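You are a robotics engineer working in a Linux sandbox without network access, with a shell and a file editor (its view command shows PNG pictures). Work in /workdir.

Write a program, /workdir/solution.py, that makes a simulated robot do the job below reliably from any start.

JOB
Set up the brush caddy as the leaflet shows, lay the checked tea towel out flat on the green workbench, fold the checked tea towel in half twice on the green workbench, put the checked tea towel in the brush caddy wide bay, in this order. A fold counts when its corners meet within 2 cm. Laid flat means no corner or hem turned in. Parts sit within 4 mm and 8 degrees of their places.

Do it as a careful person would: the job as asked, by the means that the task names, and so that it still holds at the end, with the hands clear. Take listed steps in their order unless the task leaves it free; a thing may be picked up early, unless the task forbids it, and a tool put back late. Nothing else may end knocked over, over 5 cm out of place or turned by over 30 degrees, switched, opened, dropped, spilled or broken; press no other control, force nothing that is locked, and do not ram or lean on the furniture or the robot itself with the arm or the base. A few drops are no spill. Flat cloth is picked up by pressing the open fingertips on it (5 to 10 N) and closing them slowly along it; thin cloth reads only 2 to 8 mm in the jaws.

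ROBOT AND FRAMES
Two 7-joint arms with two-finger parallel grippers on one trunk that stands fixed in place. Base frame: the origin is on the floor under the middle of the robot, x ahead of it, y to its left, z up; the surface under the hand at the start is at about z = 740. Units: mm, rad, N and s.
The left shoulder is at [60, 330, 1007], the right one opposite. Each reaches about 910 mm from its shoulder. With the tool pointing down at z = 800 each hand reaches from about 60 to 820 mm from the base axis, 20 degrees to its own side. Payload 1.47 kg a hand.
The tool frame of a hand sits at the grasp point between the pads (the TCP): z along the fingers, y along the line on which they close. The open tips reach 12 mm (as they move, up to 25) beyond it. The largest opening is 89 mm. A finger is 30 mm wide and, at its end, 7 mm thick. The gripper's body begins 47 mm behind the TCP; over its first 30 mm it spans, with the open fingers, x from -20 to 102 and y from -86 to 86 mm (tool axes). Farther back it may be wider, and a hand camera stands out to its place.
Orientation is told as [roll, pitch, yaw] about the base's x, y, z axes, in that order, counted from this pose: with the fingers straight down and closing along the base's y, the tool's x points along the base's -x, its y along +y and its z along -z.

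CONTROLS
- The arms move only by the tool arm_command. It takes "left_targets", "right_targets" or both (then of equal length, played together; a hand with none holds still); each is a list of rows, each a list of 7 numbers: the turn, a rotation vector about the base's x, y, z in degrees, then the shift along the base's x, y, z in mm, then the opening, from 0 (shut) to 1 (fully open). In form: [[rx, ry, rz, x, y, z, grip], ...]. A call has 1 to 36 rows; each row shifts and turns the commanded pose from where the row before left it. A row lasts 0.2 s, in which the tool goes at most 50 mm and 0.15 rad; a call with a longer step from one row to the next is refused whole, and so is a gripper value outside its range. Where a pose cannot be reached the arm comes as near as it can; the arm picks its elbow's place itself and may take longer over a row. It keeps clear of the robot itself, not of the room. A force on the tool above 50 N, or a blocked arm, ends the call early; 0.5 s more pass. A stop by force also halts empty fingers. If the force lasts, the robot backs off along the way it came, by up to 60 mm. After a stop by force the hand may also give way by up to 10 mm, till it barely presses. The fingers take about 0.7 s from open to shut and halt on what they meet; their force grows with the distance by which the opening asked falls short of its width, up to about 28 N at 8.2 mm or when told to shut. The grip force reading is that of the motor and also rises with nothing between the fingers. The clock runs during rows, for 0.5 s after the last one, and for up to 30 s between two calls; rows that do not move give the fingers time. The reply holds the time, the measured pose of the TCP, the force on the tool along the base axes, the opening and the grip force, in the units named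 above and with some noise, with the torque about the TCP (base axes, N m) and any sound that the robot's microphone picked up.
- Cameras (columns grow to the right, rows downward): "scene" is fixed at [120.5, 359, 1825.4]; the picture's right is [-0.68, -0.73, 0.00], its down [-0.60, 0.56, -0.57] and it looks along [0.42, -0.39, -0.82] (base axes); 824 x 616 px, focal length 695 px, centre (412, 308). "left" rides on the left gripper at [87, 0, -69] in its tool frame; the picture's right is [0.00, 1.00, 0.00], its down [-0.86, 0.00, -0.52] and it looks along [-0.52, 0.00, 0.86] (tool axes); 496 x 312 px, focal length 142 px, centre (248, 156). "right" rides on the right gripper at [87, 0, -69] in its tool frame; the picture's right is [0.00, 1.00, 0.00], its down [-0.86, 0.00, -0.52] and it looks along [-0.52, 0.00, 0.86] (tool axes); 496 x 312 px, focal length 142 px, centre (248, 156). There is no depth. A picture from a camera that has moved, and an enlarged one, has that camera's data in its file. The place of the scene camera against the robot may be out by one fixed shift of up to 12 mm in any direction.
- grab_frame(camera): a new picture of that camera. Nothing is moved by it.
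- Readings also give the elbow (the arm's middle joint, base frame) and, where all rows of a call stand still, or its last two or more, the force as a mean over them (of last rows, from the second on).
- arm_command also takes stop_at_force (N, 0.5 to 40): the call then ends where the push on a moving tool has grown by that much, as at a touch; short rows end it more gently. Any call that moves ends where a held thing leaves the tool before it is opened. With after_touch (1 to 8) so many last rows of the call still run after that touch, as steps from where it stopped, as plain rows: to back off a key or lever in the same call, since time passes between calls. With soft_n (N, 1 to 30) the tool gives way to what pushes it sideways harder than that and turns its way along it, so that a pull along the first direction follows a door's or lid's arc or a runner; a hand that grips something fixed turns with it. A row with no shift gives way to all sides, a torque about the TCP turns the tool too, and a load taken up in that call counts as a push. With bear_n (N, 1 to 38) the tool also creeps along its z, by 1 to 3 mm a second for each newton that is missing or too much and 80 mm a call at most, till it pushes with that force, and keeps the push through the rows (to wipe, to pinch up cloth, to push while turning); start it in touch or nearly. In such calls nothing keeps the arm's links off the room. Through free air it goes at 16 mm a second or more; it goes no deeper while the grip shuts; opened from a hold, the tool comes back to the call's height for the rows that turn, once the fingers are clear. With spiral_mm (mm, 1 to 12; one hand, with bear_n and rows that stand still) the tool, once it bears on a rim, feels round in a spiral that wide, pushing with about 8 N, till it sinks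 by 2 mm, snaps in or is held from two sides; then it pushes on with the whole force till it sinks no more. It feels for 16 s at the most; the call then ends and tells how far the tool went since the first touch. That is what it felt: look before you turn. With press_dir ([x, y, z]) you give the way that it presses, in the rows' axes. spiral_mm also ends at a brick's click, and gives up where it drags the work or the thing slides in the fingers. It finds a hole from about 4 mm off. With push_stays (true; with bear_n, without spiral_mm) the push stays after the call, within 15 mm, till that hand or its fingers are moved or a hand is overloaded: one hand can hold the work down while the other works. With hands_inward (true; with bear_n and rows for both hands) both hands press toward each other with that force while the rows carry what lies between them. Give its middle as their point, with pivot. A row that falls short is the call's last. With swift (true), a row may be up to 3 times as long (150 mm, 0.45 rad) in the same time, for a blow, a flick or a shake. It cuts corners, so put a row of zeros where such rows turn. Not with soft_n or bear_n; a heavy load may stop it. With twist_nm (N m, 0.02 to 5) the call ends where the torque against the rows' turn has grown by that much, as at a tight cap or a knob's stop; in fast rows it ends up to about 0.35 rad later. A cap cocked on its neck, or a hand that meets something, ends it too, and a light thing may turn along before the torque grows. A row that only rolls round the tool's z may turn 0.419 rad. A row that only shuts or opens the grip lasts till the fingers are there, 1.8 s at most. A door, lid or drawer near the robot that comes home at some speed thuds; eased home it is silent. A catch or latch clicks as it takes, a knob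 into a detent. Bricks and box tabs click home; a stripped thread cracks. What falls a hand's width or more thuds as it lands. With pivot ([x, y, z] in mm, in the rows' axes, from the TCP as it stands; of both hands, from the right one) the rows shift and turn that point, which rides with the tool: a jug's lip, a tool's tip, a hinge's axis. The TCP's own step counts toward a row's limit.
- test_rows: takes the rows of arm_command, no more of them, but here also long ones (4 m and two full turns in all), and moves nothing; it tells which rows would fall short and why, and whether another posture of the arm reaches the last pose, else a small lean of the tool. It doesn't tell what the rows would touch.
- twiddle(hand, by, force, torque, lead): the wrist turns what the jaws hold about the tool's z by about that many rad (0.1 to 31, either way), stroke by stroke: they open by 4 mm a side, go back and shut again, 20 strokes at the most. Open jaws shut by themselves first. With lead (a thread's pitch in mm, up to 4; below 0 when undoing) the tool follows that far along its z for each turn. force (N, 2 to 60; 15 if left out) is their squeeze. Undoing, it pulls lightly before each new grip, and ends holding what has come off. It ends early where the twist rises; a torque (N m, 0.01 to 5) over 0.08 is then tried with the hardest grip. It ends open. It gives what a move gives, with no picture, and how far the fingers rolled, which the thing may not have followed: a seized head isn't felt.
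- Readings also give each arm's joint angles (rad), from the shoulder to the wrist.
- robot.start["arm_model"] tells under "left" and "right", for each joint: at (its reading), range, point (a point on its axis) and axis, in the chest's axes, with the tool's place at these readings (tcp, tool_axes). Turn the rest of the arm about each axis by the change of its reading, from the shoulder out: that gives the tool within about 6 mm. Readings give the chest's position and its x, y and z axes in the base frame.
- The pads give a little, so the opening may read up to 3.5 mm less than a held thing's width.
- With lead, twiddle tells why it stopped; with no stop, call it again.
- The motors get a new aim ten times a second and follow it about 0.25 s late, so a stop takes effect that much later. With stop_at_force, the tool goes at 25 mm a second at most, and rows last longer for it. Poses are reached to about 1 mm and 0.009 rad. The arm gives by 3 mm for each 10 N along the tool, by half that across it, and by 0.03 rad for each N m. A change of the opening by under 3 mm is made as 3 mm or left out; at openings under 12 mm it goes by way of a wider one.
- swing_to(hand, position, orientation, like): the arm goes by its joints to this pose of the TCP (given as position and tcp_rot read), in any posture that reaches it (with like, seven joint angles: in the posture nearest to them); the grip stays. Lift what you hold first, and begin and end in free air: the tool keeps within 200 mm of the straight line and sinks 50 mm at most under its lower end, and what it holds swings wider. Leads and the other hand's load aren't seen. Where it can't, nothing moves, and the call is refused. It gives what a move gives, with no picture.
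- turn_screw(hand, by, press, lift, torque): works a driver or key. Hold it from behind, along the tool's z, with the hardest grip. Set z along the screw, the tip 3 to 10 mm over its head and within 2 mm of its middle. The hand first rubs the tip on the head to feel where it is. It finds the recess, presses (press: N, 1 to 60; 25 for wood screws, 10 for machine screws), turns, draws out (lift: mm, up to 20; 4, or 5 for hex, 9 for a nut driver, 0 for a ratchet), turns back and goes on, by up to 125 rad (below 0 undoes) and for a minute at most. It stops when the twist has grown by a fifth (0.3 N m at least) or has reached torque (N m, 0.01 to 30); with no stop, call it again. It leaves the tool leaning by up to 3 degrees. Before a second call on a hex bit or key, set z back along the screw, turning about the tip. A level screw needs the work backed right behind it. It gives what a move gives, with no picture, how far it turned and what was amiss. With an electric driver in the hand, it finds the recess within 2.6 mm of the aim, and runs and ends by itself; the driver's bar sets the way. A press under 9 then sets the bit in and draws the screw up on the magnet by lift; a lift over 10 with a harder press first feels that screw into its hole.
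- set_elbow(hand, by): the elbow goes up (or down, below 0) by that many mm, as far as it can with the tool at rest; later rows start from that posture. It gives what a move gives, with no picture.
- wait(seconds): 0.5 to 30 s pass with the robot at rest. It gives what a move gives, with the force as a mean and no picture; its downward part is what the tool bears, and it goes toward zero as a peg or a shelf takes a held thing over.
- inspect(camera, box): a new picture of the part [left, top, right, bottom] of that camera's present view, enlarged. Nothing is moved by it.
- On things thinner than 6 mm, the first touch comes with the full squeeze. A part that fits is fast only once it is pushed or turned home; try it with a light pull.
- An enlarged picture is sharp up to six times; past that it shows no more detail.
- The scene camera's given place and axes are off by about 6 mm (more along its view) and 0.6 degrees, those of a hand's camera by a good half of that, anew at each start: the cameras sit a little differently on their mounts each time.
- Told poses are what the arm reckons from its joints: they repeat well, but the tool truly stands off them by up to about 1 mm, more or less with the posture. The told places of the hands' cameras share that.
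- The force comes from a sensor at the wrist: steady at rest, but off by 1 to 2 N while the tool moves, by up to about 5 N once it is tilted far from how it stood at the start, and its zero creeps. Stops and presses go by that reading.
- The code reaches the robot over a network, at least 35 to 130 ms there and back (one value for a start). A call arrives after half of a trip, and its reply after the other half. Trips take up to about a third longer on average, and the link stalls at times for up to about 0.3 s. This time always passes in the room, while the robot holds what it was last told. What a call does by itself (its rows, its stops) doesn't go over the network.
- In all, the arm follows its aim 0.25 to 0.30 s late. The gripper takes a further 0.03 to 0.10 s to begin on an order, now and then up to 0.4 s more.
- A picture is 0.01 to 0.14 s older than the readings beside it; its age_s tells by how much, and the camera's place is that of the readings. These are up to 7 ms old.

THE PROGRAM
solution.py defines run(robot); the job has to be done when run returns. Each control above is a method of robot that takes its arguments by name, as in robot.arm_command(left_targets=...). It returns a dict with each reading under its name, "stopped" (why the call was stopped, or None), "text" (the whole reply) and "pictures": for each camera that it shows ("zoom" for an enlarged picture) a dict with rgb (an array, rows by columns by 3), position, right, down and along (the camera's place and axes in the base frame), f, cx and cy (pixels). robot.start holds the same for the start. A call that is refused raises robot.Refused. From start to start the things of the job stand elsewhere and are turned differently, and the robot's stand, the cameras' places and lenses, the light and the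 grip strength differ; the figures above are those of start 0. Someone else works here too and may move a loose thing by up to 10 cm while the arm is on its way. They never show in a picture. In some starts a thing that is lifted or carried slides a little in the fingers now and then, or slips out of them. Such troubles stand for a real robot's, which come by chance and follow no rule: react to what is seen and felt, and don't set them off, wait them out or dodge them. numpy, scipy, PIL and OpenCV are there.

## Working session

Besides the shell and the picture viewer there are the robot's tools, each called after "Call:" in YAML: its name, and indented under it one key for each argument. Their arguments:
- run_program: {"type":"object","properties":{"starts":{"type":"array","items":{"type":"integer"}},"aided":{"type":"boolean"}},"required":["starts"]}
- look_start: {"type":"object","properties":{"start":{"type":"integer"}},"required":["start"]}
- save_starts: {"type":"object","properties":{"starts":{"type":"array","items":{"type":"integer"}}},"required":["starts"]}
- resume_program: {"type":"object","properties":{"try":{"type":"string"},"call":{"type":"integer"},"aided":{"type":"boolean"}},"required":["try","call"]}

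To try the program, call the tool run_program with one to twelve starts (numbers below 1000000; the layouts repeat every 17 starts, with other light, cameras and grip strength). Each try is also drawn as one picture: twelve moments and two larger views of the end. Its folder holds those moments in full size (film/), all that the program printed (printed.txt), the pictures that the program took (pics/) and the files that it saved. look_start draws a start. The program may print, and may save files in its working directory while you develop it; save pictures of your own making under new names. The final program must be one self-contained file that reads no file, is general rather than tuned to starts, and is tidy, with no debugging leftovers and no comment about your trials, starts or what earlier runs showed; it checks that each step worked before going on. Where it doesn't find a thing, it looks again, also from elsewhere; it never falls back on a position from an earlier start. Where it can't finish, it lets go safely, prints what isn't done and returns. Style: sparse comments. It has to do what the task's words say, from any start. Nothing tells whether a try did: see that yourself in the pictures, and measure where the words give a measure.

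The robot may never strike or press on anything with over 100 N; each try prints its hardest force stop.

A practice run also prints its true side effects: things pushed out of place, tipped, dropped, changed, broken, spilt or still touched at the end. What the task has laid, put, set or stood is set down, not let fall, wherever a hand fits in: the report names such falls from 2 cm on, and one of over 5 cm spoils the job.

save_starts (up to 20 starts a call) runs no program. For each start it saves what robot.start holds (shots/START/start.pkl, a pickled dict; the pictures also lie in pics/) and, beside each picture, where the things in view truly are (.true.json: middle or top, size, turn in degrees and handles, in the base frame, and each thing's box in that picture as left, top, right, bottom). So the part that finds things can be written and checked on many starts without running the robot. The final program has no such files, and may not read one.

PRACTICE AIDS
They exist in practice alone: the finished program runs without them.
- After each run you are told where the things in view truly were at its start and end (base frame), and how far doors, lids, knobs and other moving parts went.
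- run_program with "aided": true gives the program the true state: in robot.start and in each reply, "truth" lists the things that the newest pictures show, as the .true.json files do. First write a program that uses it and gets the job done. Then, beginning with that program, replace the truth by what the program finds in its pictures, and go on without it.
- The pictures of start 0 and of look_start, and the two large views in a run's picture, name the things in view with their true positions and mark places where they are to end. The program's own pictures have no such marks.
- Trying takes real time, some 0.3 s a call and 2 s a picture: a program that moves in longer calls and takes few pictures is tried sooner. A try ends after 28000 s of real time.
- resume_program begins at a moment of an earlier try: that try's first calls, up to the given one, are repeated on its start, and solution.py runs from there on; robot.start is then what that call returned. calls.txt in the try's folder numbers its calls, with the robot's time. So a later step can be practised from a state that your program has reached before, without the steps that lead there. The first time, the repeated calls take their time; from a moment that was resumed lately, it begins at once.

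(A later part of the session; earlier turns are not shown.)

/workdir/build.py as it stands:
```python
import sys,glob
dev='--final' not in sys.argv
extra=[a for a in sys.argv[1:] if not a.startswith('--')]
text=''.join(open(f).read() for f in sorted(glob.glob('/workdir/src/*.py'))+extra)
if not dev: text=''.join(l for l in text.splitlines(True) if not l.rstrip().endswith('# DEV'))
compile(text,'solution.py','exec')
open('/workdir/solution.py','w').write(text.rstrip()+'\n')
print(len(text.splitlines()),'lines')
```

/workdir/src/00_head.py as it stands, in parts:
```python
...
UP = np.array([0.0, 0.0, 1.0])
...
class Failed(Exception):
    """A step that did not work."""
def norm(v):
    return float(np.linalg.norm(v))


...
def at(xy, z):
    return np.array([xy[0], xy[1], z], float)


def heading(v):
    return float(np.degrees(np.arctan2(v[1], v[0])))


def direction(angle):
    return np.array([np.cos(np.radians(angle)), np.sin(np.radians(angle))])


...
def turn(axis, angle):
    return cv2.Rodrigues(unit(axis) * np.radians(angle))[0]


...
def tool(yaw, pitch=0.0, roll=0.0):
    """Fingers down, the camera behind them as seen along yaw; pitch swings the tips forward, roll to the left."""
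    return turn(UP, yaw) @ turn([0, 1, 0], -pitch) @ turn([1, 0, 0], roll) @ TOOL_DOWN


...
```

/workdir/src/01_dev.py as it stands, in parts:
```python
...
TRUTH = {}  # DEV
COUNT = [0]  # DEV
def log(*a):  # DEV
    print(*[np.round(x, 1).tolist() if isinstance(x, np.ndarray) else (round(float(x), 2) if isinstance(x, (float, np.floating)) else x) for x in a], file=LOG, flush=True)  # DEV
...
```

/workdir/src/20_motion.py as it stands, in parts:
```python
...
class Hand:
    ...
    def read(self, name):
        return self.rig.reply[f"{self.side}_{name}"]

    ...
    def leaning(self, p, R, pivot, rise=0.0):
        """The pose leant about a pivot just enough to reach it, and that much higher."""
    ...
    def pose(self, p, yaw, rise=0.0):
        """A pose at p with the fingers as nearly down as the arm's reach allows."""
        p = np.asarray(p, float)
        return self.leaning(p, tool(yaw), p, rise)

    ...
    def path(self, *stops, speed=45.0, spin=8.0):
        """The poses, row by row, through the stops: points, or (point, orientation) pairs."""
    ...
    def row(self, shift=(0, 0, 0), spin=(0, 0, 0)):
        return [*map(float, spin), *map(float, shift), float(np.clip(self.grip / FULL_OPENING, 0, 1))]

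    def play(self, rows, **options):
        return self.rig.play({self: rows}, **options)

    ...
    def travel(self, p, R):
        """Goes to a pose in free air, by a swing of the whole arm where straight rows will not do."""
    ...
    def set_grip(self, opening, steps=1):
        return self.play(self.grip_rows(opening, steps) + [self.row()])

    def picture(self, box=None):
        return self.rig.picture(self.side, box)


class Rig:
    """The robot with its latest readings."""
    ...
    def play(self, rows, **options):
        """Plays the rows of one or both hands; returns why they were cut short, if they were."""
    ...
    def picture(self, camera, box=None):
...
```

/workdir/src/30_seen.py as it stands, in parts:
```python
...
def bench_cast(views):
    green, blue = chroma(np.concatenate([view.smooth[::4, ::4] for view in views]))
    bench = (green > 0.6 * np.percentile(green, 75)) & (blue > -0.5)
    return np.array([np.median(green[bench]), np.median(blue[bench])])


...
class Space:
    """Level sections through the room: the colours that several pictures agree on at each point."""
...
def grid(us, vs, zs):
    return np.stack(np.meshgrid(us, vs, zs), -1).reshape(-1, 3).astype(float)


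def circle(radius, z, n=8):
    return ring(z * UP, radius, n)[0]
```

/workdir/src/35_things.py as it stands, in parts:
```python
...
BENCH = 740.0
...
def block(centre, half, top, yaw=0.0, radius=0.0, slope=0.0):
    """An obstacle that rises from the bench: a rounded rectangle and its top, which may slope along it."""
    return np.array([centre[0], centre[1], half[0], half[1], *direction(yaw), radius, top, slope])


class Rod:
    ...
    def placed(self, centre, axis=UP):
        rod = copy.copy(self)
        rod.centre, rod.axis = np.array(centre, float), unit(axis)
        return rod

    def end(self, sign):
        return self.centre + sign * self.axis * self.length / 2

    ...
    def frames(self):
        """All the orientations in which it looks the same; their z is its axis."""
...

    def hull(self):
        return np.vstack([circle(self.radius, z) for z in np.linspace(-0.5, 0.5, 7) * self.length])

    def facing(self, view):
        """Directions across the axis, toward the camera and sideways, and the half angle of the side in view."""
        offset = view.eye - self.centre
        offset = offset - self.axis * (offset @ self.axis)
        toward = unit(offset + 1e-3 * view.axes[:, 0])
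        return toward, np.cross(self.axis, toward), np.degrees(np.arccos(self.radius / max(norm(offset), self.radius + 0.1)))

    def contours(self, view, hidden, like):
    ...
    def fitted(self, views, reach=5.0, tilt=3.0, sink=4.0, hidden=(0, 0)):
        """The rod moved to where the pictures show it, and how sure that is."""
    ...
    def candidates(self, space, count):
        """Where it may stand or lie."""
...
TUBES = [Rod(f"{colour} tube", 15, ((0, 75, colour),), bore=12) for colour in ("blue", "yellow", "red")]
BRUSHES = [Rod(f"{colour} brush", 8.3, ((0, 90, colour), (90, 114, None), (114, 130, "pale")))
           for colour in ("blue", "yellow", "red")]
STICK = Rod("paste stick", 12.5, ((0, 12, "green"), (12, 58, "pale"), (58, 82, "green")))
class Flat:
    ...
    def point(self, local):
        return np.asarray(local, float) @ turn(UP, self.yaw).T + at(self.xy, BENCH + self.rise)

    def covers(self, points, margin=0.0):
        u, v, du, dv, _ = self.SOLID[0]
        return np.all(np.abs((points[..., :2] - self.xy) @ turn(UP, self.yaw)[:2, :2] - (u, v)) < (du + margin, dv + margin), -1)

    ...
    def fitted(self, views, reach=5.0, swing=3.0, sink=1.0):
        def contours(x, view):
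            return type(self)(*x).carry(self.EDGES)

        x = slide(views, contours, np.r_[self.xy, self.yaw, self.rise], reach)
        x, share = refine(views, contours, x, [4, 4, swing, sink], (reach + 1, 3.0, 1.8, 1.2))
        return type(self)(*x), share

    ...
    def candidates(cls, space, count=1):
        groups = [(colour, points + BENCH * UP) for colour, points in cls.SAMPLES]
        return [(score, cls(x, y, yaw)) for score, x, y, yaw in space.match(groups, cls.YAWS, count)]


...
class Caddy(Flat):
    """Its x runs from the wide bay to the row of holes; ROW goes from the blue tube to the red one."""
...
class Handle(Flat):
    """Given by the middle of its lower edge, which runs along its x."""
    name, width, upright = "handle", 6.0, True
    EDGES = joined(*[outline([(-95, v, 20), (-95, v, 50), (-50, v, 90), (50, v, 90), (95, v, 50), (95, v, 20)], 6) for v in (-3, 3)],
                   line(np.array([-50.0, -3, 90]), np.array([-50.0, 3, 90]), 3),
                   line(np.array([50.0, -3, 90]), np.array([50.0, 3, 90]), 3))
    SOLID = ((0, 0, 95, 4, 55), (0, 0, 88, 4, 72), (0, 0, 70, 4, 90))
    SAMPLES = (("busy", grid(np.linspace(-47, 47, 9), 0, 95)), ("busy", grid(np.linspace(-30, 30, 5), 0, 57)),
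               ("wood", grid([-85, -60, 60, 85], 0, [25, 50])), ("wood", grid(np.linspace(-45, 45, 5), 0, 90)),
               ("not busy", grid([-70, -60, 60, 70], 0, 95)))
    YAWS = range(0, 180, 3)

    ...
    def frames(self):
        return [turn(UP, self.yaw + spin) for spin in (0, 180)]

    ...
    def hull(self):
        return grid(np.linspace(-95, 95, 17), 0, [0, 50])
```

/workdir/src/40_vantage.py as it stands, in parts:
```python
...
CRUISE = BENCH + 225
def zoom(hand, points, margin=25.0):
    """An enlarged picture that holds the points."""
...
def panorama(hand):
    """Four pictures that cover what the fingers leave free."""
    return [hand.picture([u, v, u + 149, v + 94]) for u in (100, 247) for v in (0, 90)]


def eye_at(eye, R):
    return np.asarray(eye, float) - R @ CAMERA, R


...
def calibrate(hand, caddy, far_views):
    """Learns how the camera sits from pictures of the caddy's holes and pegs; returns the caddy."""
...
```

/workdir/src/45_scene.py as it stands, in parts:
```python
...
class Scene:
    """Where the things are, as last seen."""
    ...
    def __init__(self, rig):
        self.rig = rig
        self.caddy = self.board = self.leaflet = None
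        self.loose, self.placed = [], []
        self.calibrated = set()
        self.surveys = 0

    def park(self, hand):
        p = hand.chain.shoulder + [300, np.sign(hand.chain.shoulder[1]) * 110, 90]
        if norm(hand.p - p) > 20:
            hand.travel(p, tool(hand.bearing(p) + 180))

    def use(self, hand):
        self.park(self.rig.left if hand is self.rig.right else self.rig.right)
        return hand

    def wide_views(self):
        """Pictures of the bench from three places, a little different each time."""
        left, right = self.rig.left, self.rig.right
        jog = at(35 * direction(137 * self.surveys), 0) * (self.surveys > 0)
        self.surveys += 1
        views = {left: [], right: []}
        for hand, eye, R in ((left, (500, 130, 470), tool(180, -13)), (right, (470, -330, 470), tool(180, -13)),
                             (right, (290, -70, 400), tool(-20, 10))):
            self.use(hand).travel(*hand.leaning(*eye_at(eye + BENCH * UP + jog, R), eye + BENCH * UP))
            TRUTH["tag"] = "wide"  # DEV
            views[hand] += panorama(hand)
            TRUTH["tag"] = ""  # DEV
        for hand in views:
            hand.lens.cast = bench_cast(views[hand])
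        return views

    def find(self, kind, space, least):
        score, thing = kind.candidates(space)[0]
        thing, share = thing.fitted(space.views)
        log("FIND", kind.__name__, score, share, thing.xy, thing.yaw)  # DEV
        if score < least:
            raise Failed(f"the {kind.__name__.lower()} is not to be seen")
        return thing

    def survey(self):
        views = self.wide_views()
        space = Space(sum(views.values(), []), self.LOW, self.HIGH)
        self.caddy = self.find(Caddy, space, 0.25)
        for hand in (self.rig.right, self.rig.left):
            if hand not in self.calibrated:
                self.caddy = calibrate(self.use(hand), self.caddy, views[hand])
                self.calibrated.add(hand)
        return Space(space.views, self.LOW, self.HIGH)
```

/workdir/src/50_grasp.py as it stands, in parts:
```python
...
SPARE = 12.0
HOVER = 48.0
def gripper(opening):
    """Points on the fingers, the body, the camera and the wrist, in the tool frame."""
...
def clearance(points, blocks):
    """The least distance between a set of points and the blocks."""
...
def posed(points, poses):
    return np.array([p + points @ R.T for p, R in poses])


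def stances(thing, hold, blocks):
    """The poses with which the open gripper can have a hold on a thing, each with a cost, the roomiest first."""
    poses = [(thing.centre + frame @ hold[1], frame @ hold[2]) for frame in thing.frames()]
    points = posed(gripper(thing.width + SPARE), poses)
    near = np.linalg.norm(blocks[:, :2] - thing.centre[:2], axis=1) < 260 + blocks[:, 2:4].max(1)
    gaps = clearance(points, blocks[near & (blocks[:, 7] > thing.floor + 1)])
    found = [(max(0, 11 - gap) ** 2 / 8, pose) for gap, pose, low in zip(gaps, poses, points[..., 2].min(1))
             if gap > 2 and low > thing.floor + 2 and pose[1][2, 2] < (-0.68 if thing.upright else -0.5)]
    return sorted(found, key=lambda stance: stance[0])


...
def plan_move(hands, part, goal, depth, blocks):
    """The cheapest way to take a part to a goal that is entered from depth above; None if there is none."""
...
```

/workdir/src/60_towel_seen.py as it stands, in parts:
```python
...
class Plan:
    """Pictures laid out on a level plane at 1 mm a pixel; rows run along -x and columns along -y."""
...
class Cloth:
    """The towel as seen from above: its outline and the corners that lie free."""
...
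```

```bash
cd /workdir; python3 - <<'EOF'
p='src/35_things.py'; s=open(p).read()
s=s.replace('''    def end(self, sign):
''','''    def standing(self, on, foot):
        return self.placed(on.point(foot) + self.length / 2 * UP)

    def moved(self, p, R):
        return self.placed(p + R @ self.centre, R @ self.axis)

    def end(self, sign):
''')
s=s.replace('''    def hull(self):
        return np.vstack([circle(self.radius, z) for z in np.linspace(-0.5, 0.5, 7) * self.length])
''','''    def hull(self):
        rings = np.vstack([circle(self.radius, z) for z in np.linspace(-0.5, 0.5, 7) * self.length])
        return self.centre + rings @ self.frames()[0].T
''')
s=s.replace('''    def hull(self):
        return grid(np.linspace(-95, 95, 17), 0, [0, 50])
''','''    def hull(self):
        return self.point(grid(np.linspace(-95, 95, 17), 0, [0, 50]))

    def standing(self, on, foot):
        return Handle(*on.point(foot)[:2], on.yaw + 90, foot[2])

    def moved(self, p, R):
        x, y, z = p + R @ self.centre
        return Handle(x, y, heading(R @ at(direction(self.yaw), 0)), z - BENCH)
''')
s=s.replace('''    name, width, upright = "handle", 6.0, True
''','''    name, width, upright, axis = "handle", 6.0, True, UP
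''')
s=s.rstrip()+'''


HANDLE = Handle(0, 0, 0)


'''
open(p,'w').write(s)
p='src/50_grasp.py'; s=open(p).read()
s=s.replace('''    gaps = clearance(points, blocks[near & (blocks[:, 7] > thing.floor + 1)])''','''    gaps = clearance(points, blocks[near & (blocks[:, 7] > max(thing.floor + 1, points[..., 2].min() - 11))])''')
open(p,'w').write(s)
p='src/45_scene.py'; s=open(p).read()
s=s[:s.index('    def wide_views')]+'''    def wide_views(self):
        """Pictures of the bench from several places, a little different each time."""
        left, right = self.rig.left, self.rig.right
        jog = at(35 * direction(137 * self.surveys), 0) * (self.surveys > 0)
        self.surveys += 1
        views = {left: [], right: []}
        TRUTH["tag"] = "wide"  # DEV
        for hand, eye, R in ((left, (520, 130, 470), tool(180, -15)), (right, (470, -330, 470), tool(180, -13)),
                             (right, (520, -330, 470), tool(180, -42)), (right, (290, -70, 400), tool(-20, 10))):
            self.use(hand).travel(*hand.leaning(*eye_at(eye + BENCH * UP + jog, R), eye + BENCH * UP))
            views[hand] += panorama(hand) if R[2, 2] < -0.9 else [hand.picture([100, 0, 396, 186])]
        TRUTH["tag"] = ""  # DEV
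        for hand in views:
            hand.lens.cast = bench_cast(views[hand])
        return views

    def find(self, kind, space, least):
        fits = [(score, *thing.fitted(space.views)) for score, thing in kind.candidates(space, 3) if score > least]
        if not fits:
            return None
        score, thing, share = max(fits, key=lambda fit: fit[0] * (fit[2] + 0.1))
        log("FIND", kind.__name__, score, share, thing.xy, thing.yaw)  # DEV
        return thing

    def survey(self):
        """Finds everything but the small parts; returns what it saw."""
        views = self.wide_views()
        every = sum(views.values(), [])
        self.caddy = self.find(Caddy, Space(every, self.LOW, self.HIGH), 0.2)
        if self.caddy is None:
            raise Failed("the caddy is not to be seen")
        for hand in (self.rig.right, self.rig.left):
            if hand not in self.calibrated:
                self.caddy = calibrate(self.use(hand), self.caddy, views[hand])
                self.calibrated.add(hand)
        space = Space(every, self.LOW, self.HIGH)
        self.caddy = self.caddy.fitted(every, 2.0, 1.0, 0.3)[0] if self.surveys > 1 else self.caddy
        self.board = self.find(Board, space, 0.12) or self.board
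        behind = (self.board or self.caddy).xy[0] + 50
        self.leaflet = self.find(Leaflet, Space(every, (behind, -800), (1000, 330)), 0.3) or self.leaflet
        plan = Plan(views[self.rig.right][:4], (220, -750), (730, 50), BENCH + 10)
        self.heap = Cloth(plan, ~np.any([thing.covers(plan.xy, 12) for thing in self.furniture()], 0))
        return space

    def furniture(self):
        return [thing for thing in (self.caddy, self.board, self.leaflet) if thing]

    def floor(self, point):
        for thing in (self.caddy, self.board):
            if thing and thing.covers(point):
                return BENCH + thing.SOLID[0][4]
        return BENCH

    def settled(self, rod):
        """The rod set level on what is under it, if it is nearly so."""
        axis = UP if rod.upright else at(rod.axis, 0)
        level = rod.placed(rod.centre + (self.floor(rod.centre) - rod.floor) * UP, axis)
        return level if norm(level.centre - rod.centre) < 8 and norm(level.axis - rod.axis) < 0.15 else rod

    def find_parts(self, space, kind, count, taken):
        """The likeliest parts of a kind that are not where other things are."""
        if kind is HANDLE:
            handle = self.find(Handle, space, 0.1)
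            if handle:
                handle.rise = self.floor(handle.centre) - BENCH
            return [handle.fitted(space.views, 2.0)[0]] if handle else []
        hidden = (35 if kind.length > 100 else 0, 0)
        fits = [rod.fitted(space.views, hidden=hidden if rod.upright else (0, 0)) for rod in kind.candidates(space, count + 2)]
        found = []
        for rod, sure in sorted(fits, key=lambda fit: -fit[1]):
            printed = self.leaflet and self.leaflet.covers(rod.centre, -5)
            if sure > 0.17 and not printed and all(norm((rod.centre - other.centre)[:2]) > 20 for other in found + taken):
                found.append(self.settled(rod))
                log("PART", kind.name, sure, rod.centre, rod.axis * 100, true_miss(found[-1]))  # DEV
        return found[:count]

    def blocks(self, things):
        """The obstacles that the furniture, the towel and the given things make."""
        blocks = [b for thing in self.furniture() + things for b in thing.blocks()]
        if self.heap.found:
            for xy in self.heap.plan.xy[::14, ::14][self.heap.mask[::14, ::14]]:
                if all(clearance(at(xy, BENCH)[None], np.array(rod.blocks())) > 8 for rod in self.loose if not rod.upright):
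                    blocks.append(block(xy, (0, 0), BENCH + 35, radius=8))
        return np.array(blocks)


'''
s=s.replace('''        self.caddy = self.board = self.leaflet = None
        self.loose, self.placed = [], []
''','''        self.caddy = self.board = self.leaflet = self.heap = None
        self.loose = []
''')
s=s.replace('''        if norm(hand.p - p) > 20:
''','''        if norm(hand.p - p) > 20:
            hand.move(hand.leaning(at(hand.p, max(hand.p[2], CRUISE)), hand.R, hand.p))
''')
open(p,'w').write(s)
p='src/01_dev.py'; s=open(p).read()
s+='''def true_miss(thing):  # DEV
    same = [t for t in TRUTH.get("all") or [] if t["name"].replace(" stencil", "").replace("caddy handle", "handle") == thing.name]  # DEV
    c = thing.centre + (45 * UP if thing.name == "handle" else 0)  # DEV
    if not same: return "?"  # DEV
    t = min(same, key=lambda t: norm(c - t["centre"]))  # DEV
    return "miss %s tilt %s yaw %s" % (np.round(c - t["centre"], 1).tolist(), t.get("tilt"), t.get("yaw"))  # DEV
def note(**k):  # DEV
    with open("notes.pkl", "ab") as f: pickle.dump(dict(n=COUNT[0], **{a: (b.__dict__ if hasattr(b, "__dict__") else b) for a, b in k.items()}), f)  # DEV
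'''
open(p,'w').write(s)
EOF
cat > src/55_assembly.py <<'EOF'
# ---------------------------------------------------------------- setting up the caddy

# The leaflet's steps: a part, the place of its foot in the caddy and how deep it goes in.
STEPS = ([(tube, (Caddy.PEGS, v, Caddy.FLOOR), 14) for tube, v in zip(TUBES, Caddy.ROW)]
         + [(brush, (Caddy.PEGS, v, Caddy.PEG_TOP), 61) for brush, v in zip(BRUSHES, Caddy.ROW)]
         + [(STICK, (Caddy.HOLES, v, Caddy.FLOOR), 20) for v in Caddy.ROW]
         + [(HANDLE, (Caddy.SLOT, 0, Caddy.FLOOR), 33)])


def shift_between(old, new):
    """The level motion (p, R) that takes a thing to where it is seen now."""
    swing = new.yaw - old.yaw if isinstance(old, Flat) else 0 if old.upright else heading(new.axis) - heading(old.axis)
    R = turn(UP, swing)
    a, b = (thing.point([0, 0, 0]) if isinstance(thing, Flat) else thing.head if thing.upright else thing.centre
            for thing in (old, new))
    return at(b - R @ a, 0), R


def shifted(pose, motion):
    return motion[0] + motion[1] @ pose[0], motion[1] @ pose[1]


class Assembly:
    def __init__(self, scene):
        self.scene, self.hands = scene, list(scene.rig.hands.values())
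        self.done = []
        self.load = None

    def seat(self, step):
        return step[0].standing(self.scene.caddy, step[1])

    def blocks(self, but=None):
        return self.scene.blocks([self.seat(step) for step in self.done] + [part for part in self.scene.loose if part is not but])

    def take_stock(self):
        scene = self.scene
        space = scene.survey()
        kinds = [step[0] for step in STEPS if step not in self.done]
        scene.loose = []
        for kind in dict.fromkeys(kinds):
            scene.loose += scene.find_parts(space, kind, kinds.count(kind), [self.seat(step) for step in self.done] + scene.loose)

    def carry(self, hand, goal, blocks, load=np.zeros((0, 3))):
        """Up, across and down to a pose, as low as the things on the way allow."""
        points, best = np.vstack([gripper(hand.opening if len(load) else hand.grip), load]), None
        foot = load[np.argmin(load @ hand.R[2])] if len(load) else np.zeros(3)
        for z in np.arange(BENCH + 90, BENCH + 330, 20):
            tops = [(p, R) if p[2] >= z else hand.leaning(at(p, z), R, at(p, z) + R @ foot) for p, R in ((hand.p, hand.R), goal)]
            across = hand.path(*tops, speed=15, spin=5)[len(hand.path(tops[0], speed=15, spin=5)) - 1:]
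            gap = clearance(posed(points, across), blocks[blocks[:, 7] > z - 190]).min()
            if best is None or gap > best[0] + 1:
                best = gap, tops
            if gap > 14:
                break
        log("CARRY", z, best[0])  # DEV
        if norm(best[1][0][0] - hand.p) > 2:
            hand.move(best[1][0])
        hand.travel(*best[1][1])
        hand.move(goal, speed=30)

    def holds(self, hand, part):
        return part.width - 4.5 < hand.opening < part.width + 3

    def pick(self, move):
        """Grips a part where a close look shows it; returns it as it sits in the tool frame."""
        hand, part = self.scene.use(move.hand), move.part
        hand.grip = part.width + SPARE
        self.carry(hand, (move.pick[0] + HOVER * UP, move.pick[1]), self.blocks())
        TRUTH["tag"] = "pick"  # DEV
        view = zoom(hand, part.hull())
        if isinstance(part, Handle):
            seen, sure = part.fitted([view], 3.0, 1.0, 0.3)
        else:
            seen, sure = part.fitted([view], 7.0, 1.0, 0.3, (35 * (part.upright and part.length > 100), 0))
        log("PICK", part.name, sure, seen.centre - part.centre, seen.axis * 100, true_miss(seen))  # DEV
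        note(kind="pick", part=part, seen=seen)  # DEV
        if sure < 0.2:
            raise Failed(f"the {part.name} is no longer there")
        p, R = shifted(move.pick, shift_between(part, seen))
        hand.move((p + 32 * UP, R))
        if hand.move(p, stop_at_force=4):
            hand.move(p + HOVER * UP)
            raise Failed(f"something is in the way of the {part.name}")
        self.load = hand
        hand.set_grip(max(part.width - 9, 0))
        if not self.holds(hand, part):
            self.let_go(hand, part)
            raise Failed(f"the fingers missed the {part.name}")
        hand.move(p + HOVER * UP, speed=20)
        return move.pick[1].T @ -move.pick[0], move.pick[1].T

    def let_go(self, hand, part):
        hand.set_grip(part.width + SPARE, 2)
        self.load = None
        hand.move(hand.p + HOVER * UP, speed=25)

    def put(self, move, depth, into_tool):
        hand, scene, held = move.hand, self.scene, move.part
        above = (max(depth, 14) + SPARE) * UP
        load = into_tool[0] + held.hull() @ into_tool[1].T
        planned = scene.caddy
        self.carry(hand, (move.place[0] + above, move.place[1]), self.blocks(held), load)
        for attempt in range(3):
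            if not self.holds(hand, held):
                self.load = None
                raise Failed(f"the {held.name} slipped out")
            TRUTH["tag"] = "put"  # DEV
            view = zoom(hand, move.goal.centre * [1, 1, 0] + grid([-70, 70], [-70, 70], BENCH + 25), 10)
            caddy, share = scene.caddy.fitted([view], 3.0, 1.0, 0.3)
            nominal = held.moved(*into_tool).moved(hand.p, hand.R)
            log("PUT", held.name, share, caddy.xy - scene.caddy.xy, caddy.yaw - scene.caddy.yaw, true_miss(nominal))  # DEV
            note(kind="put", caddy=caddy, before=scene.caddy, nominal=nominal)  # DEV
            if share < 0.15:
                raise Failed("the caddy is no longer there")
            scene.caddy = caddy
            p, R = shifted(move.place, shift_between(planned, caddy))
            hand.move((p + (depth + 5) * UP, R))
            hand.move(p - 6 * UP, stop_at_force=3)
            log("SHORT", hand.p - p)  # DEV
            if depth and hand.p[2] - p[2] > depth / 2:
                hand.play([hand.row()] * 3, bear_n=5, spiral_mm=4, press_dir=[0, 0, -1])
                log("SPIRAL", hand.p - p)  # DEV
                hand.move(at(hand.p, p[2] - 6), stop_at_force=3)
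            if hand.p[2] - p[2] < max(depth / 3, 6):
                self.let_go(hand, held)
                return move.goal.moved(*shift_between(planned, caddy))
            hand.move(at(hand.p, p[2]) + above)
        raise Failed(f"the {held.name} does not go in")

    def moves(self, part, step):
        """A way to its seat: straight there, or else by way of the bay, where it can be gripped anew."""
        caddy, blocks, seat, depth = self.scene.caddy, self.blocks(part), self.seat(step), step[2]
        direct = plan_move(self.hands, part, seat, depth, blocks)
        if direct or isinstance(part, Handle):
            return direct and (direct.cost, direct, depth)
        middle = caddy.point([Caddy.BAY, 0, Caddy.FLOOR])
        rests = [part.placed(middle + part.length / 2 * UP)]
        for yaw in (180, 270, 90, 225, 135) if not part.upright else ():
            axis = at(direction(caddy.yaw + yaw), 0)
            rests.append(part.placed(middle + part.radius * UP - (70 - part.length / 2) * axis, axis))
        for rest in rests:
            first = plan_move(self.hands, part, rest, 0, blocks)
            second = first and plan_move(self.hands, rest, seat, depth, blocks)
            if second:
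                return 10 + first.cost + second.cost, first, 0
        return None

    def seated(self, hand, step):
        seat = self.seat(step)
        TRUTH["tag"] = "check"  # DEV
        view = zoom(hand, seat.hull())
        if isinstance(seat, Handle):
            seen, sure = seat.fitted([view], 2.0, 1.0, 4.0)
        else:
            seen, sure = seat.fitted([view], 3.0, 4.0, 4.0, (step[2] * (not seat.bore), 0))
        log("CHECK", seat.name, sure, seen.centre - seat.centre, seen.axis * 100, true_miss(seat))  # DEV
        note(kind="check", seat=seat, seen=seen)  # DEV
        return sure > 0.15 and norm(seen.centre - seat.centre) < 7

    def do(self, step):
        scene = self.scene
        for _ in range(3):
            ways = [way for way in (self.moves(part, step) for part in scene.loose if part.name == step[0].name) if way]
            if not ways:
                raise Failed(f"no {step[0].name} is in sight and in reach")
            _, move, depth = min(ways, key=lambda way: way[0])
            log("MOVE", step[0].name, move.hand.side, move.cost, depth)  # DEV
            rest = self.put(move, depth, self.pick(move))
            scene.loose.remove(move.part)
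            if depth:
                if not self.seated(move.hand, step):
                    raise Failed(f"the {step[0].name} does not sit right")
                return
            scene.loose.append(rest)
        raise Failed(f"the {step[0].name} cannot be brought to its place")

    def run(self):
        self.take_stock()
        for step in STEPS:
            self.do(step)
            self.done.append(step)


EOF
cat > exp/a1.py <<'EOF'
def run(robot):
    rig=Rig(robot); S=Scene(rig); A=Assembly(S)
    try: A.run()
    except Failed as e:
        print("FAILED",e); log("FAILED",e)
    rig.picture('scene')
EOF
python3 build.py exp/a1.py
```

```text
1716 lines
```

Call:
run_program:
  starts: [3,0,5,13]
  aided: true

```text
start 3: the program crashed; ended at 61 s after 40 calls; force stops 0; side effects: none; picture: runs/027_start3/film.png
truly, at the start (base frame, mm): brush caddy middle [335.0, -114.0, 760.0], turned -89.0 degrees; caddy handle middle [578.0, -140.0, 791.0], turned -93.0 degrees; red tube middle [496.0, -10.0, 783.0], turned -93.0 degrees; red stencil brush middle [548.0, -62.0, 811.0], turned -93.0 degrees; paste stick middle [597.0, 36.0, 787.0], turned 62.0 degrees; yellow tube middle [494.0, -60.0, 783.0], turned -93.0 degrees; yellow stencil brush middle [552.0, 38.0, 811.0], turned -93.0 degrees; paste stick middle [533.0, -120.0, 787.0], turned 26.0 degrees; blue tube middle [533.0, -229.0, 783.0], turned 145.0 degrees; blue stencil brush middle [550.0, -12.0, 811.0], turned -93.0 degrees; paste stick middle [473.0, -302.0, 781.0], turned 68.0 degrees; checked tea towel middle [395.0, -482.0, 762.0], its own corners [[369.0, -366.0, 741.0], [351.0, -477.0, 741.0], [389.0, -580.0, 741.0], [406.0, -409.0, 747.0]], 18%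 lying open; green workbench top [598.0, -348.0, 740.0], turned -90.0 degrees; brush caddy wide bay top [334.0, -59.0, 748.0], turned -89.0 degrees; brush board middle [533.0, -86.0, 758.0], turned -93.0 degrees; small yellow t-shirt middle [469.0, 387.0, 772.0], its own corners (two of the hem, then the upper outer ends) [[378.0, 357.0, 746.0], [465.0, 349.0, 742.0], [543.0, 316.0, 743.0], [437.0, 482.0, 741.0]], the middle of its top edge [558.0, 433.0, 747.0], 23% lying open
truly, at the end (base frame, mm): brush caddy middle [335.0, -114.0, 760.0], turned -89.0 degrees; caddy handle middle [578.0, -140.0, 791.0], turned -93.0 degrees; red tube middle [496.0, -10.0, 783.0], turned -93.0 degrees; red stencil brush middle [548.0, -62.0, 811.0], turned -93.0 degrees; paste stick middle [597.0, 36.0, 787.0], turned 62.0 degrees; yellow tube middle [494.0, -60.0, 783.0], turned -93.0 degrees; yellow stencil brush middle [552.0, 38.0, 811.0], turned -93.0 degrees; paste stick middle [533.0, -120.0, 787.0], turned 26.0 degrees; blue tube middle [533.0, -229.0, 783.0], turned 145.0 degrees; blue stencil brush middle [550.0, -12.0, 811.0], turned -93.0 degrees; paste stick middle [473.0, -302.0, 781.0], turned 68.0 degrees; checked tea towel middle [395.0, -482.0, 762.0], its own corners [[369.0, -366.0, 741.0], [351.0, -477.0, 741.0], [389.0, -580.0, 741.0], [406.0, -409.0, 747.0]], 18% lying open; green workbench top [598.0, -348.0, 740.0], turned -90.0 degrees; brush caddy wide bay top [334.0, -59.0, 748.0], turned -89.0 degrees; brush board middle [533.0, -86.0, 758.0], turned -93.0 degrees
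Traceback (most recent call last):
  File "solution.py", line 1713, in run
    try: A.run()
         ~~~~~^^
  File "solution.py", line 1387, in run
    self.take_stock()
    ~~~~~~~~~~~~~~~^^
  File "solution.py", line 1246, in take_stock
    space = scene.survey()
  File "solution.py", line 1073, in survey
    self.leaflet = self.find(Leaflet, Space(every, (behind, -800), (1000, 330)), 0.3) or self.leaflet
                   ~~~~~~~~~^^^^^^^^^^^^^^^^^^^^^^^^^^^^^^^^^^^^^^^^^^^^^^^^^^^^^^^^^
  File "solution.py", line 1051, in find
    fits = [(score, *thing.fitted(space.views)) for score, thing in kind.candidates(space, 3) if score > least]
                                                                    ~~~~~~~~~~~~~~~^^^^^^^^^^
  File "solution.py", line 853, in candidates
    return [(score, cls(x, y, yaw)) for score, x, y, yaw in space.match(groups, cls.YAWS, count)]
                                                            ~~~~~~~~~~~^^^^^^^^^^^^^^^^^^^^^^^^^
  File "solution.py", line 621, in match
    section = self.level(point[2])[COLOURS.index(colour.split()[-1])]
              ~~~~~~~~~~^^^^^^^^^^
  File "solution.py", line 604, in level
    total[seen] += lookup(colours(view), pixels[seen])
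                   ~~~~~~^^^^^^^^^^^^^^^^^^^^^^^^^^^^^
  File "solution.py", line 138, in lookup
    values = cv2.remap(image, padded, None, cv2.INTER_LINEAR, borderMode=cv2.BORDER_REPLICATE)
cv2.error: OpenCV(4.12.0) /io/opencv/modules/imgproc/src/imgwarp.cpp:1703: error: (-215:Assertion failed) !_map1.empty() in function 'remap'

start 0: the program crashed; ended at 63 s after 40 calls; force stops 0; side effects: none; picture: runs/027_start0/film.png
truly, at the start (base frame, mm): brush caddy middle [373.0, -60.0, 760.0], turned -93.0 degrees; caddy handle middle [628.0, -101.0, 791.0], turned -89.0 degrees; red tube middle [538.0, 24.0, 783.0], turned -89.0 degrees; red stencil brush middle [593.0, -25.0, 811.0], turned -89.0 degrees; paste stick middle [549.0, -78.0, 787.0], turned -89.0 degrees; yellow tube middle [539.0, -26.0, 783.0], turned -89.0 degrees; yellow stencil brush middle [591.0, 75.0, 811.0], turned -89.0 degrees; paste stick middle [573.0, -131.0, 787.0], turned -131.0 degrees; blue tube middle [695.0, 72.0, 754.0], turned -91.0 degrees; blue stencil brush middle [592.0, 25.0, 811.0], turned -89.0 degrees; paste stick middle [555.0, -242.0, 752.0], turned -175.0 degrees; checked tea towel middle [547.0, -355.0, 762.0], its own corners [[506.0, -242.0, 741.0], [490.0, -346.0, 741.0], [536.0, -460.0, 741.0], [560.0, -295.0, 748.0]], 20% lying open; green workbench top [648.0, -298.0, 740.0], turned -90.0 degrees; brush caddy wide bay top [376.0, -5.0, 748.0], turned -93.0 degrees; brush board middle [579.0, -50.0, 758.0], turned -89.0 degrees; small yellow t-shirt middle [519.0, 437.0, 772.0], its own corners (two of the hem, then the upper outer ends) [[428.0, 407.0, 746.0], [515.0, 399.0, 742.0], [593.0, 366.0, 743.0], [487.0, 532.0, 741.0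]], the middle of its top edge [608.0, 483.0, 747.0], 23% lying open
truly, at the end (base frame, mm): brush caddy middle [373.0, -60.0, 760.0], turned -93.0 degrees; caddy handle middle [628.0, -101.0, 791.0], turned -89.0 degrees; red tube middle [538.0, 24.0, 783.0], turned -89.0 degrees; red stencil brush middle [593.0, -25.0, 811.0], turned -89.0 degrees; paste stick middle [549.0, -78.0, 787.0], turned -89.0 degrees; yellow tube middle [539.0, -26.0, 783.0], turned -89.0 degrees; yellow stencil brush middle [591.0, 75.0, 811.0], turned -89.0 degrees; paste stick middle [573.0, -131.0, 787.0], turned -131.0 degrees; blue tube middle [695.0, 72.0, 754.0], turned -91.0 degrees; blue stencil brush middle [592.0, 25.0, 811.0], turned -89.0 degrees; paste stick middle [555.0, -242.0, 752.0], turned -175.0 degrees; checked tea towel middle [547.0, -355.0, 762.0], its own corners [[506.0, -242.0, 741.0], [490.0, -346.0, 741.0], [536.0, -460.0, 741.0], [560.0, -295.0, 748.0]], 20% lying open; green workbench top [648.0, -298.0, 740.0], turned -90.0 degrees; brush caddy wide bay top [376.0, -5.0, 748.0], turned -93.0 degrees; brush board middle [579.0, -50.0, 758.0], turned -89.0 degrees
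Traceback (most recent call last):
  File "solution.py", line 1713, in run
    try: A.run()
         ~~~~~^^
  File "solution.py", line 1387, in run
    self.take_stock()
    ~~~~~~~~~~~~~~~^^
  File "solution.py", line 1246, in take_stock
    space = scene.survey()
  File "solution.py", line 1073, in survey
    self.leaflet = self.find(Leaflet, Space(every, (behind, -800), (1000, 330)), 0.3) or self.leaflet
                   ~~~~~~~~~^^^^^^^^^^^^^^^^^^^^^^^^^^^^^^^^^^^^^^^^^^^^^^^^^^^^^^^^^
  File "solution.py", line 1051, in find
    fits = [(score, *thing.fitted(space.views)) for score, thing in kind.candidates(space, 3) if score > least]
                                                                    ~~~~~~~~~~~~~~~^^^^^^^^^^
  File "solution.py", line 853, in candidates
    return [(score, cls(x, y, yaw)) for score, x, y, yaw in space.match(groups, cls.YAWS, count)]
                                                            ~~~~~~~~~~~^^^^^^^^^^^^^^^^^^^^^^^^^
  File "solution.py", line 621, in match
    section = self.level(point[2])[COLOURS.index(colour.split()[-1])]
              ~~~~~~~~~~^^^^^^^^^^
  File "solution.py", line 604, in level
    total[seen] += lookup(colours(view), pixels[seen])
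                   ~~~~~~^^^^^^^^^^^^^^^^^^^^^^^^^^^^^
  File "solution.py", line 138, in lookup
    values = cv2.remap(image, padded, None, cv2.INTER_LINEAR, borderMode=cv2.BORDER_REPLICATE)
cv2.error: OpenCV(4.12.0) /io/opencv/modules/imgproc/src/imgwarp.cpp:1703: error: (-215:Assertion failed) !_map1.empty() in function 'remap'

start 5: the program crashed; ended at 71 s after 48 calls; force stops 0; side effects: none; picture: runs/027_start5/film.png
truly, at the start (base frame, mm): brush caddy middle [374.0, -221.0, 760.0], turned -86.0 degrees; caddy handle middle [631.0, -273.0, 791.0], turned -89.0 degrees; red tube middle [646.0, -4.0, 754.0], turned 152.0 degrees; red stencil brush middle [596.0, -197.0, 811.0], turned -89.0 degrees; paste stick middle [552.0, -250.0, 787.0], turned -89.0 degrees; yellow tube middle [542.0, -197.0, 783.0], turned -89.0 degrees; yellow stencil brush middle [595.0, -97.0, 811.0], turned -89.0 degrees; paste stick middle [598.0, -298.0, 787.0], turned 150.0 degrees; blue tube middle [541.0, -97.0, 783.0], turned -89.0 degrees; blue stencil brush middle [595.0, -147.0, 811.0], turned -89.0 degrees; paste stick middle [576.0, -416.0, 781.0], turned 14.0 degrees; checked tea towel middle [465.0, -587.0, 763.0], its own corners [[423.0, -468.0, 741.0], [415.0, -575.0, 741.0], [473.0, -690.0, 741.0], [453.0, -535.0, 774.0]], 19% lying open; green workbench top [648.0, -448.0, 740.0], turned -90.0 degrees; brush caddy wide bay top [371.0, -167.0, 748.0], turned -86.0 degrees; brush board middle [582.0, -222.0, 758.0], turned -89.0 degrees; caddy leaflet middle [825.0, -377.0, 873.0], turned -98.0 degrees
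truly, at the end (base frame, mm): brush caddy middle [374.0, -221.0, 760.0], turned -86.0 degrees; caddy handle middle [631.0, -273.0, 791.0], turned -89.0 degrees; red tube middle [646.0, -4.0, 754.0], turned 152.0 degrees; red stencil brush middle [596.0, -197.0, 811.0], turned -89.0 degrees; paste stick middle [552.0, -250.0, 787.0], turned -89.0 degrees; yellow tube middle [542.0, -197.0, 783.0], turned -89.0 degrees; yellow stencil brush middle [595.0, -97.0, 811.0], turned -89.0 degrees; paste stick middle [598.0, -298.0, 787.0], turned 150.0 degrees; blue tube middle [541.0, -97.0, 783.0], turned -89.0 degrees; blue stencil brush middle [595.0, -147.0, 811.0], turned -89.0 degrees; paste stick middle [576.0, -416.0, 781.0], turned 14.0 degrees; checked tea towel middle [465.0, -587.0, 763.0], its own corners [[423.0, -468.0, 741.0], [415.0, -575.0, 741.0], [473.0, -690.0, 741.0], [453.0, -535.0, 774.0]], 19% lying open; green workbench top [648.0, -448.0, 740.0], turned -90.0 degrees; brush caddy wide bay top [371.0, -167.0, 748.0], turned -86.0 degrees; brush board middle [582.0, -222.0, 758.0], turned -89.0 degrees
Traceback (most recent call last):
  File "solution.py", line 1713, in run
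    try: A.run()
         ~~~~~^^
  File "solution.py", line 1387, in run
    self.take_stock()
    ~~~~~~~~~~~~~~~^^
  File "solution.py", line 1246, in take_stock
    space = scene.survey()
  File "solution.py", line 1073, in survey
    self.leaflet = self.find(Leaflet, Space(every, (behind, -800), (1000, 330)), 0.3) or self.leaflet
                   ~~~~~~~~~^^^^^^^^^^^^^^^^^^^^^^^^^^^^^^^^^^^^^^^^^^^^^^^^^^^^^^^^^
  File "solution.py", line 1051, in find
    fits = [(score, *thing.fitted(space.views)) for score, thing in kind.candidates(space, 3) if score > least]
                                                                    ~~~~~~~~~~~~~~~^^^^^^^^^^
  File "solution.py", line 853, in candidates
    return [(score, cls(x, y, yaw)) for score, x, y, yaw in space.match(groups, cls.YAWS, count)]
                                                            ~~~~~~~~~~~^^^^^^^^^^^^^^^^^^^^^^^^^
  File "solution.py", line 621, in match
    section = self.level(point[2])[COLOURS.index(colour.split()[-1])]
              ~~~~~~~~~~^^^^^^^^^^
  File "solution.py", line 604, in level
    total[seen] += lookup(colours(view), pixels[seen])
                   ~~~~~~^^^^^^^^^^^^^^^^^^^^^^^^^^^^^
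  File "solution.py", line 138, in lookup
    values = cv2.remap(image, padded, None, cv2.INTER_LINEAR, borderMode=cv2.BORDER_REPLICATE)
cv2.error: OpenCV(4.12.0) /io/opencv/modules/imgproc/src/imgwarp.cpp:1703: error: (-215:Assertion failed) !_map1.empty() in function 'remap'

start 13: the program crashed; ended at 61 s after 40 calls; force stops 0; side effects: none; picture: runs/027_start13/film.png
truly, at the start (base frame, mm): brush caddy middle [430.0, -126.0, 760.0], turned 87.0 degrees; caddy handle middle [681.0, -160.0, 791.0], turned -90.0 degrees; red tube middle [593.0, -33.0, 783.0], turned -90.0 degrees; red stencil brush middle [647.0, -83.0, 811.0], turned -90.0 degrees; paste stick middle [576.0, -111.0, 787.0], turned -172.0 degrees; yellow tube middle [647.0, -231.0, 783.0], turned -91.0 degrees; yellow stencil brush middle [647.0, 17.0, 811.0], turned -90.0 degrees; paste stick middle [581.0, -224.0, 787.0], turned 119.0 degrees; blue tube middle [593.0, 17.0, 783.0], turned -90.0 degrees; blue stencil brush middle [647.0, -33.0, 811.0], turned -90.0 degrees; paste stick middle [603.0, -383.0, 781.0], turned 27.0 degrees; checked tea towel middle [566.0, -444.0, 762.0], its own corners [[559.0, -327.0, 741.0], [524.0, -436.0, 741.0], [550.0, -545.0, 741.0], [552.0, -392.0, 774.0]], 18% lying open; green workbench top [698.0, -348.0, 740.0], turned -90.0 degrees; brush caddy wide bay top [427.0, -181.0, 748.0], turned 87.0 degrees; brush board middle [633.0, -108.0, 758.0], turned -90.0 degrees; small yellow t-shirt middle [569.0, 387.0, 772.0], its own corners (two of the hem, then the upper outer ends) [[478.0, 357.0, 746.0], [565.0, 349.0, 742.0], [643.0, 316.0, 743.0], [537.0, 482.0, 741.0]], the middle of its top edge [658.0, 433.0, 747.0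], 23% lying open
truly, at the end (base frame, mm): brush caddy middle [430.0, -126.0, 760.0], turned 87.0 degrees; caddy handle middle [681.0, -160.0, 791.0], turned -90.0 degrees; red tube middle [593.0, -33.0, 783.0], turned -90.0 degrees; red stencil brush middle [647.0, -83.0, 811.0], turned -90.0 degrees; paste stick middle [576.0, -111.0, 787.0], turned -172.0 degrees; yellow tube middle [647.0, -231.0, 783.0], turned -91.0 degrees; yellow stencil brush middle [647.0, 17.0, 811.0], turned -90.0 degrees; paste stick middle [581.0, -224.0, 787.0], turned 119.0 degrees; blue tube middle [593.0, 17.0, 783.0], turned -90.0 degrees; blue stencil brush middle [647.0, -33.0, 811.0], turned -90.0 degrees; paste stick middle [603.0, -383.0, 781.0], turned 27.0 degrees; checked tea towel middle [566.0, -444.0, 762.0], its own corners [[559.0, -327.0, 741.0], [524.0, -436.0, 741.0], [550.0, -545.0, 741.0], [552.0, -392.0, 774.0]], 18% lying open; green workbench top [698.0, -348.0, 740.0], turned -90.0 degrees; brush caddy wide bay top [427.0, -181.0, 748.0], turned 87.0 degrees; brush board middle [633.0, -108.0, 758.0], turned -90.0 degrees
Traceback (most recent call last):
  File "solution.py", line 1713, in run
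    try: A.run()
         ~~~~~^^
  File "solution.py", line 1387, in run
    self.take_stock()
    ~~~~~~~~~~~~~~~^^
  File "solution.py", line 1246, in take_stock
    space = scene.survey()
  File "solution.py", line 1073, in survey
    self.leaflet = self.find(Leaflet, Space(every, (behind, -800), (1000, 330)), 0.3) or self.leaflet
                   ~~~~~~~~~^^^^^^^^^^^^^^^^^^^^^^^^^^^^^^^^^^^^^^^^^^^^^^^^^^^^^^^^^
  File "solution.py", line 1051, in find
    fits = [(score, *thing.fitted(space.views)) for score, thing in kind.candidates(space, 3) if score > least]
                                                                    ~~~~~~~~~~~~~~~^^^^^^^^^^
  File "solution.py", line 853, in candidates
    return [(score, cls(x, y, yaw)) for score, x, y, yaw in space.match(groups, cls.YAWS, count)]
                                                            ~~~~~~~~~~~^^^^^^^^^^^^^^^^^^^^^^^^^
  File "solution.py", line 621, in match
    section = self.level(point[2])[COLOURS.index(colour.split()[-1])]
              ~~~~~~~~~~^^^^^^^^^^
  File "solution.py", line 604, in level
    total[seen] += lookup(colours(view), pixels[seen])
                   ~~~~~~^^^^^^^^^^^^^^^^^^^^^^^^^^^^^
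  File "solution.py", line 138, in lookup
    values = cv2.remap(image, padded, None, cv2.INTER_LINEAR, borderMode=cv2.BORDER_REPLICATE)
cv2.error: OpenCV(4.12.0) /io/opencv/modules/imgproc/src/imgwarp.cpp:1703: error: (-215:Assertion failed) !_map1.empty() in function 'remap'
```

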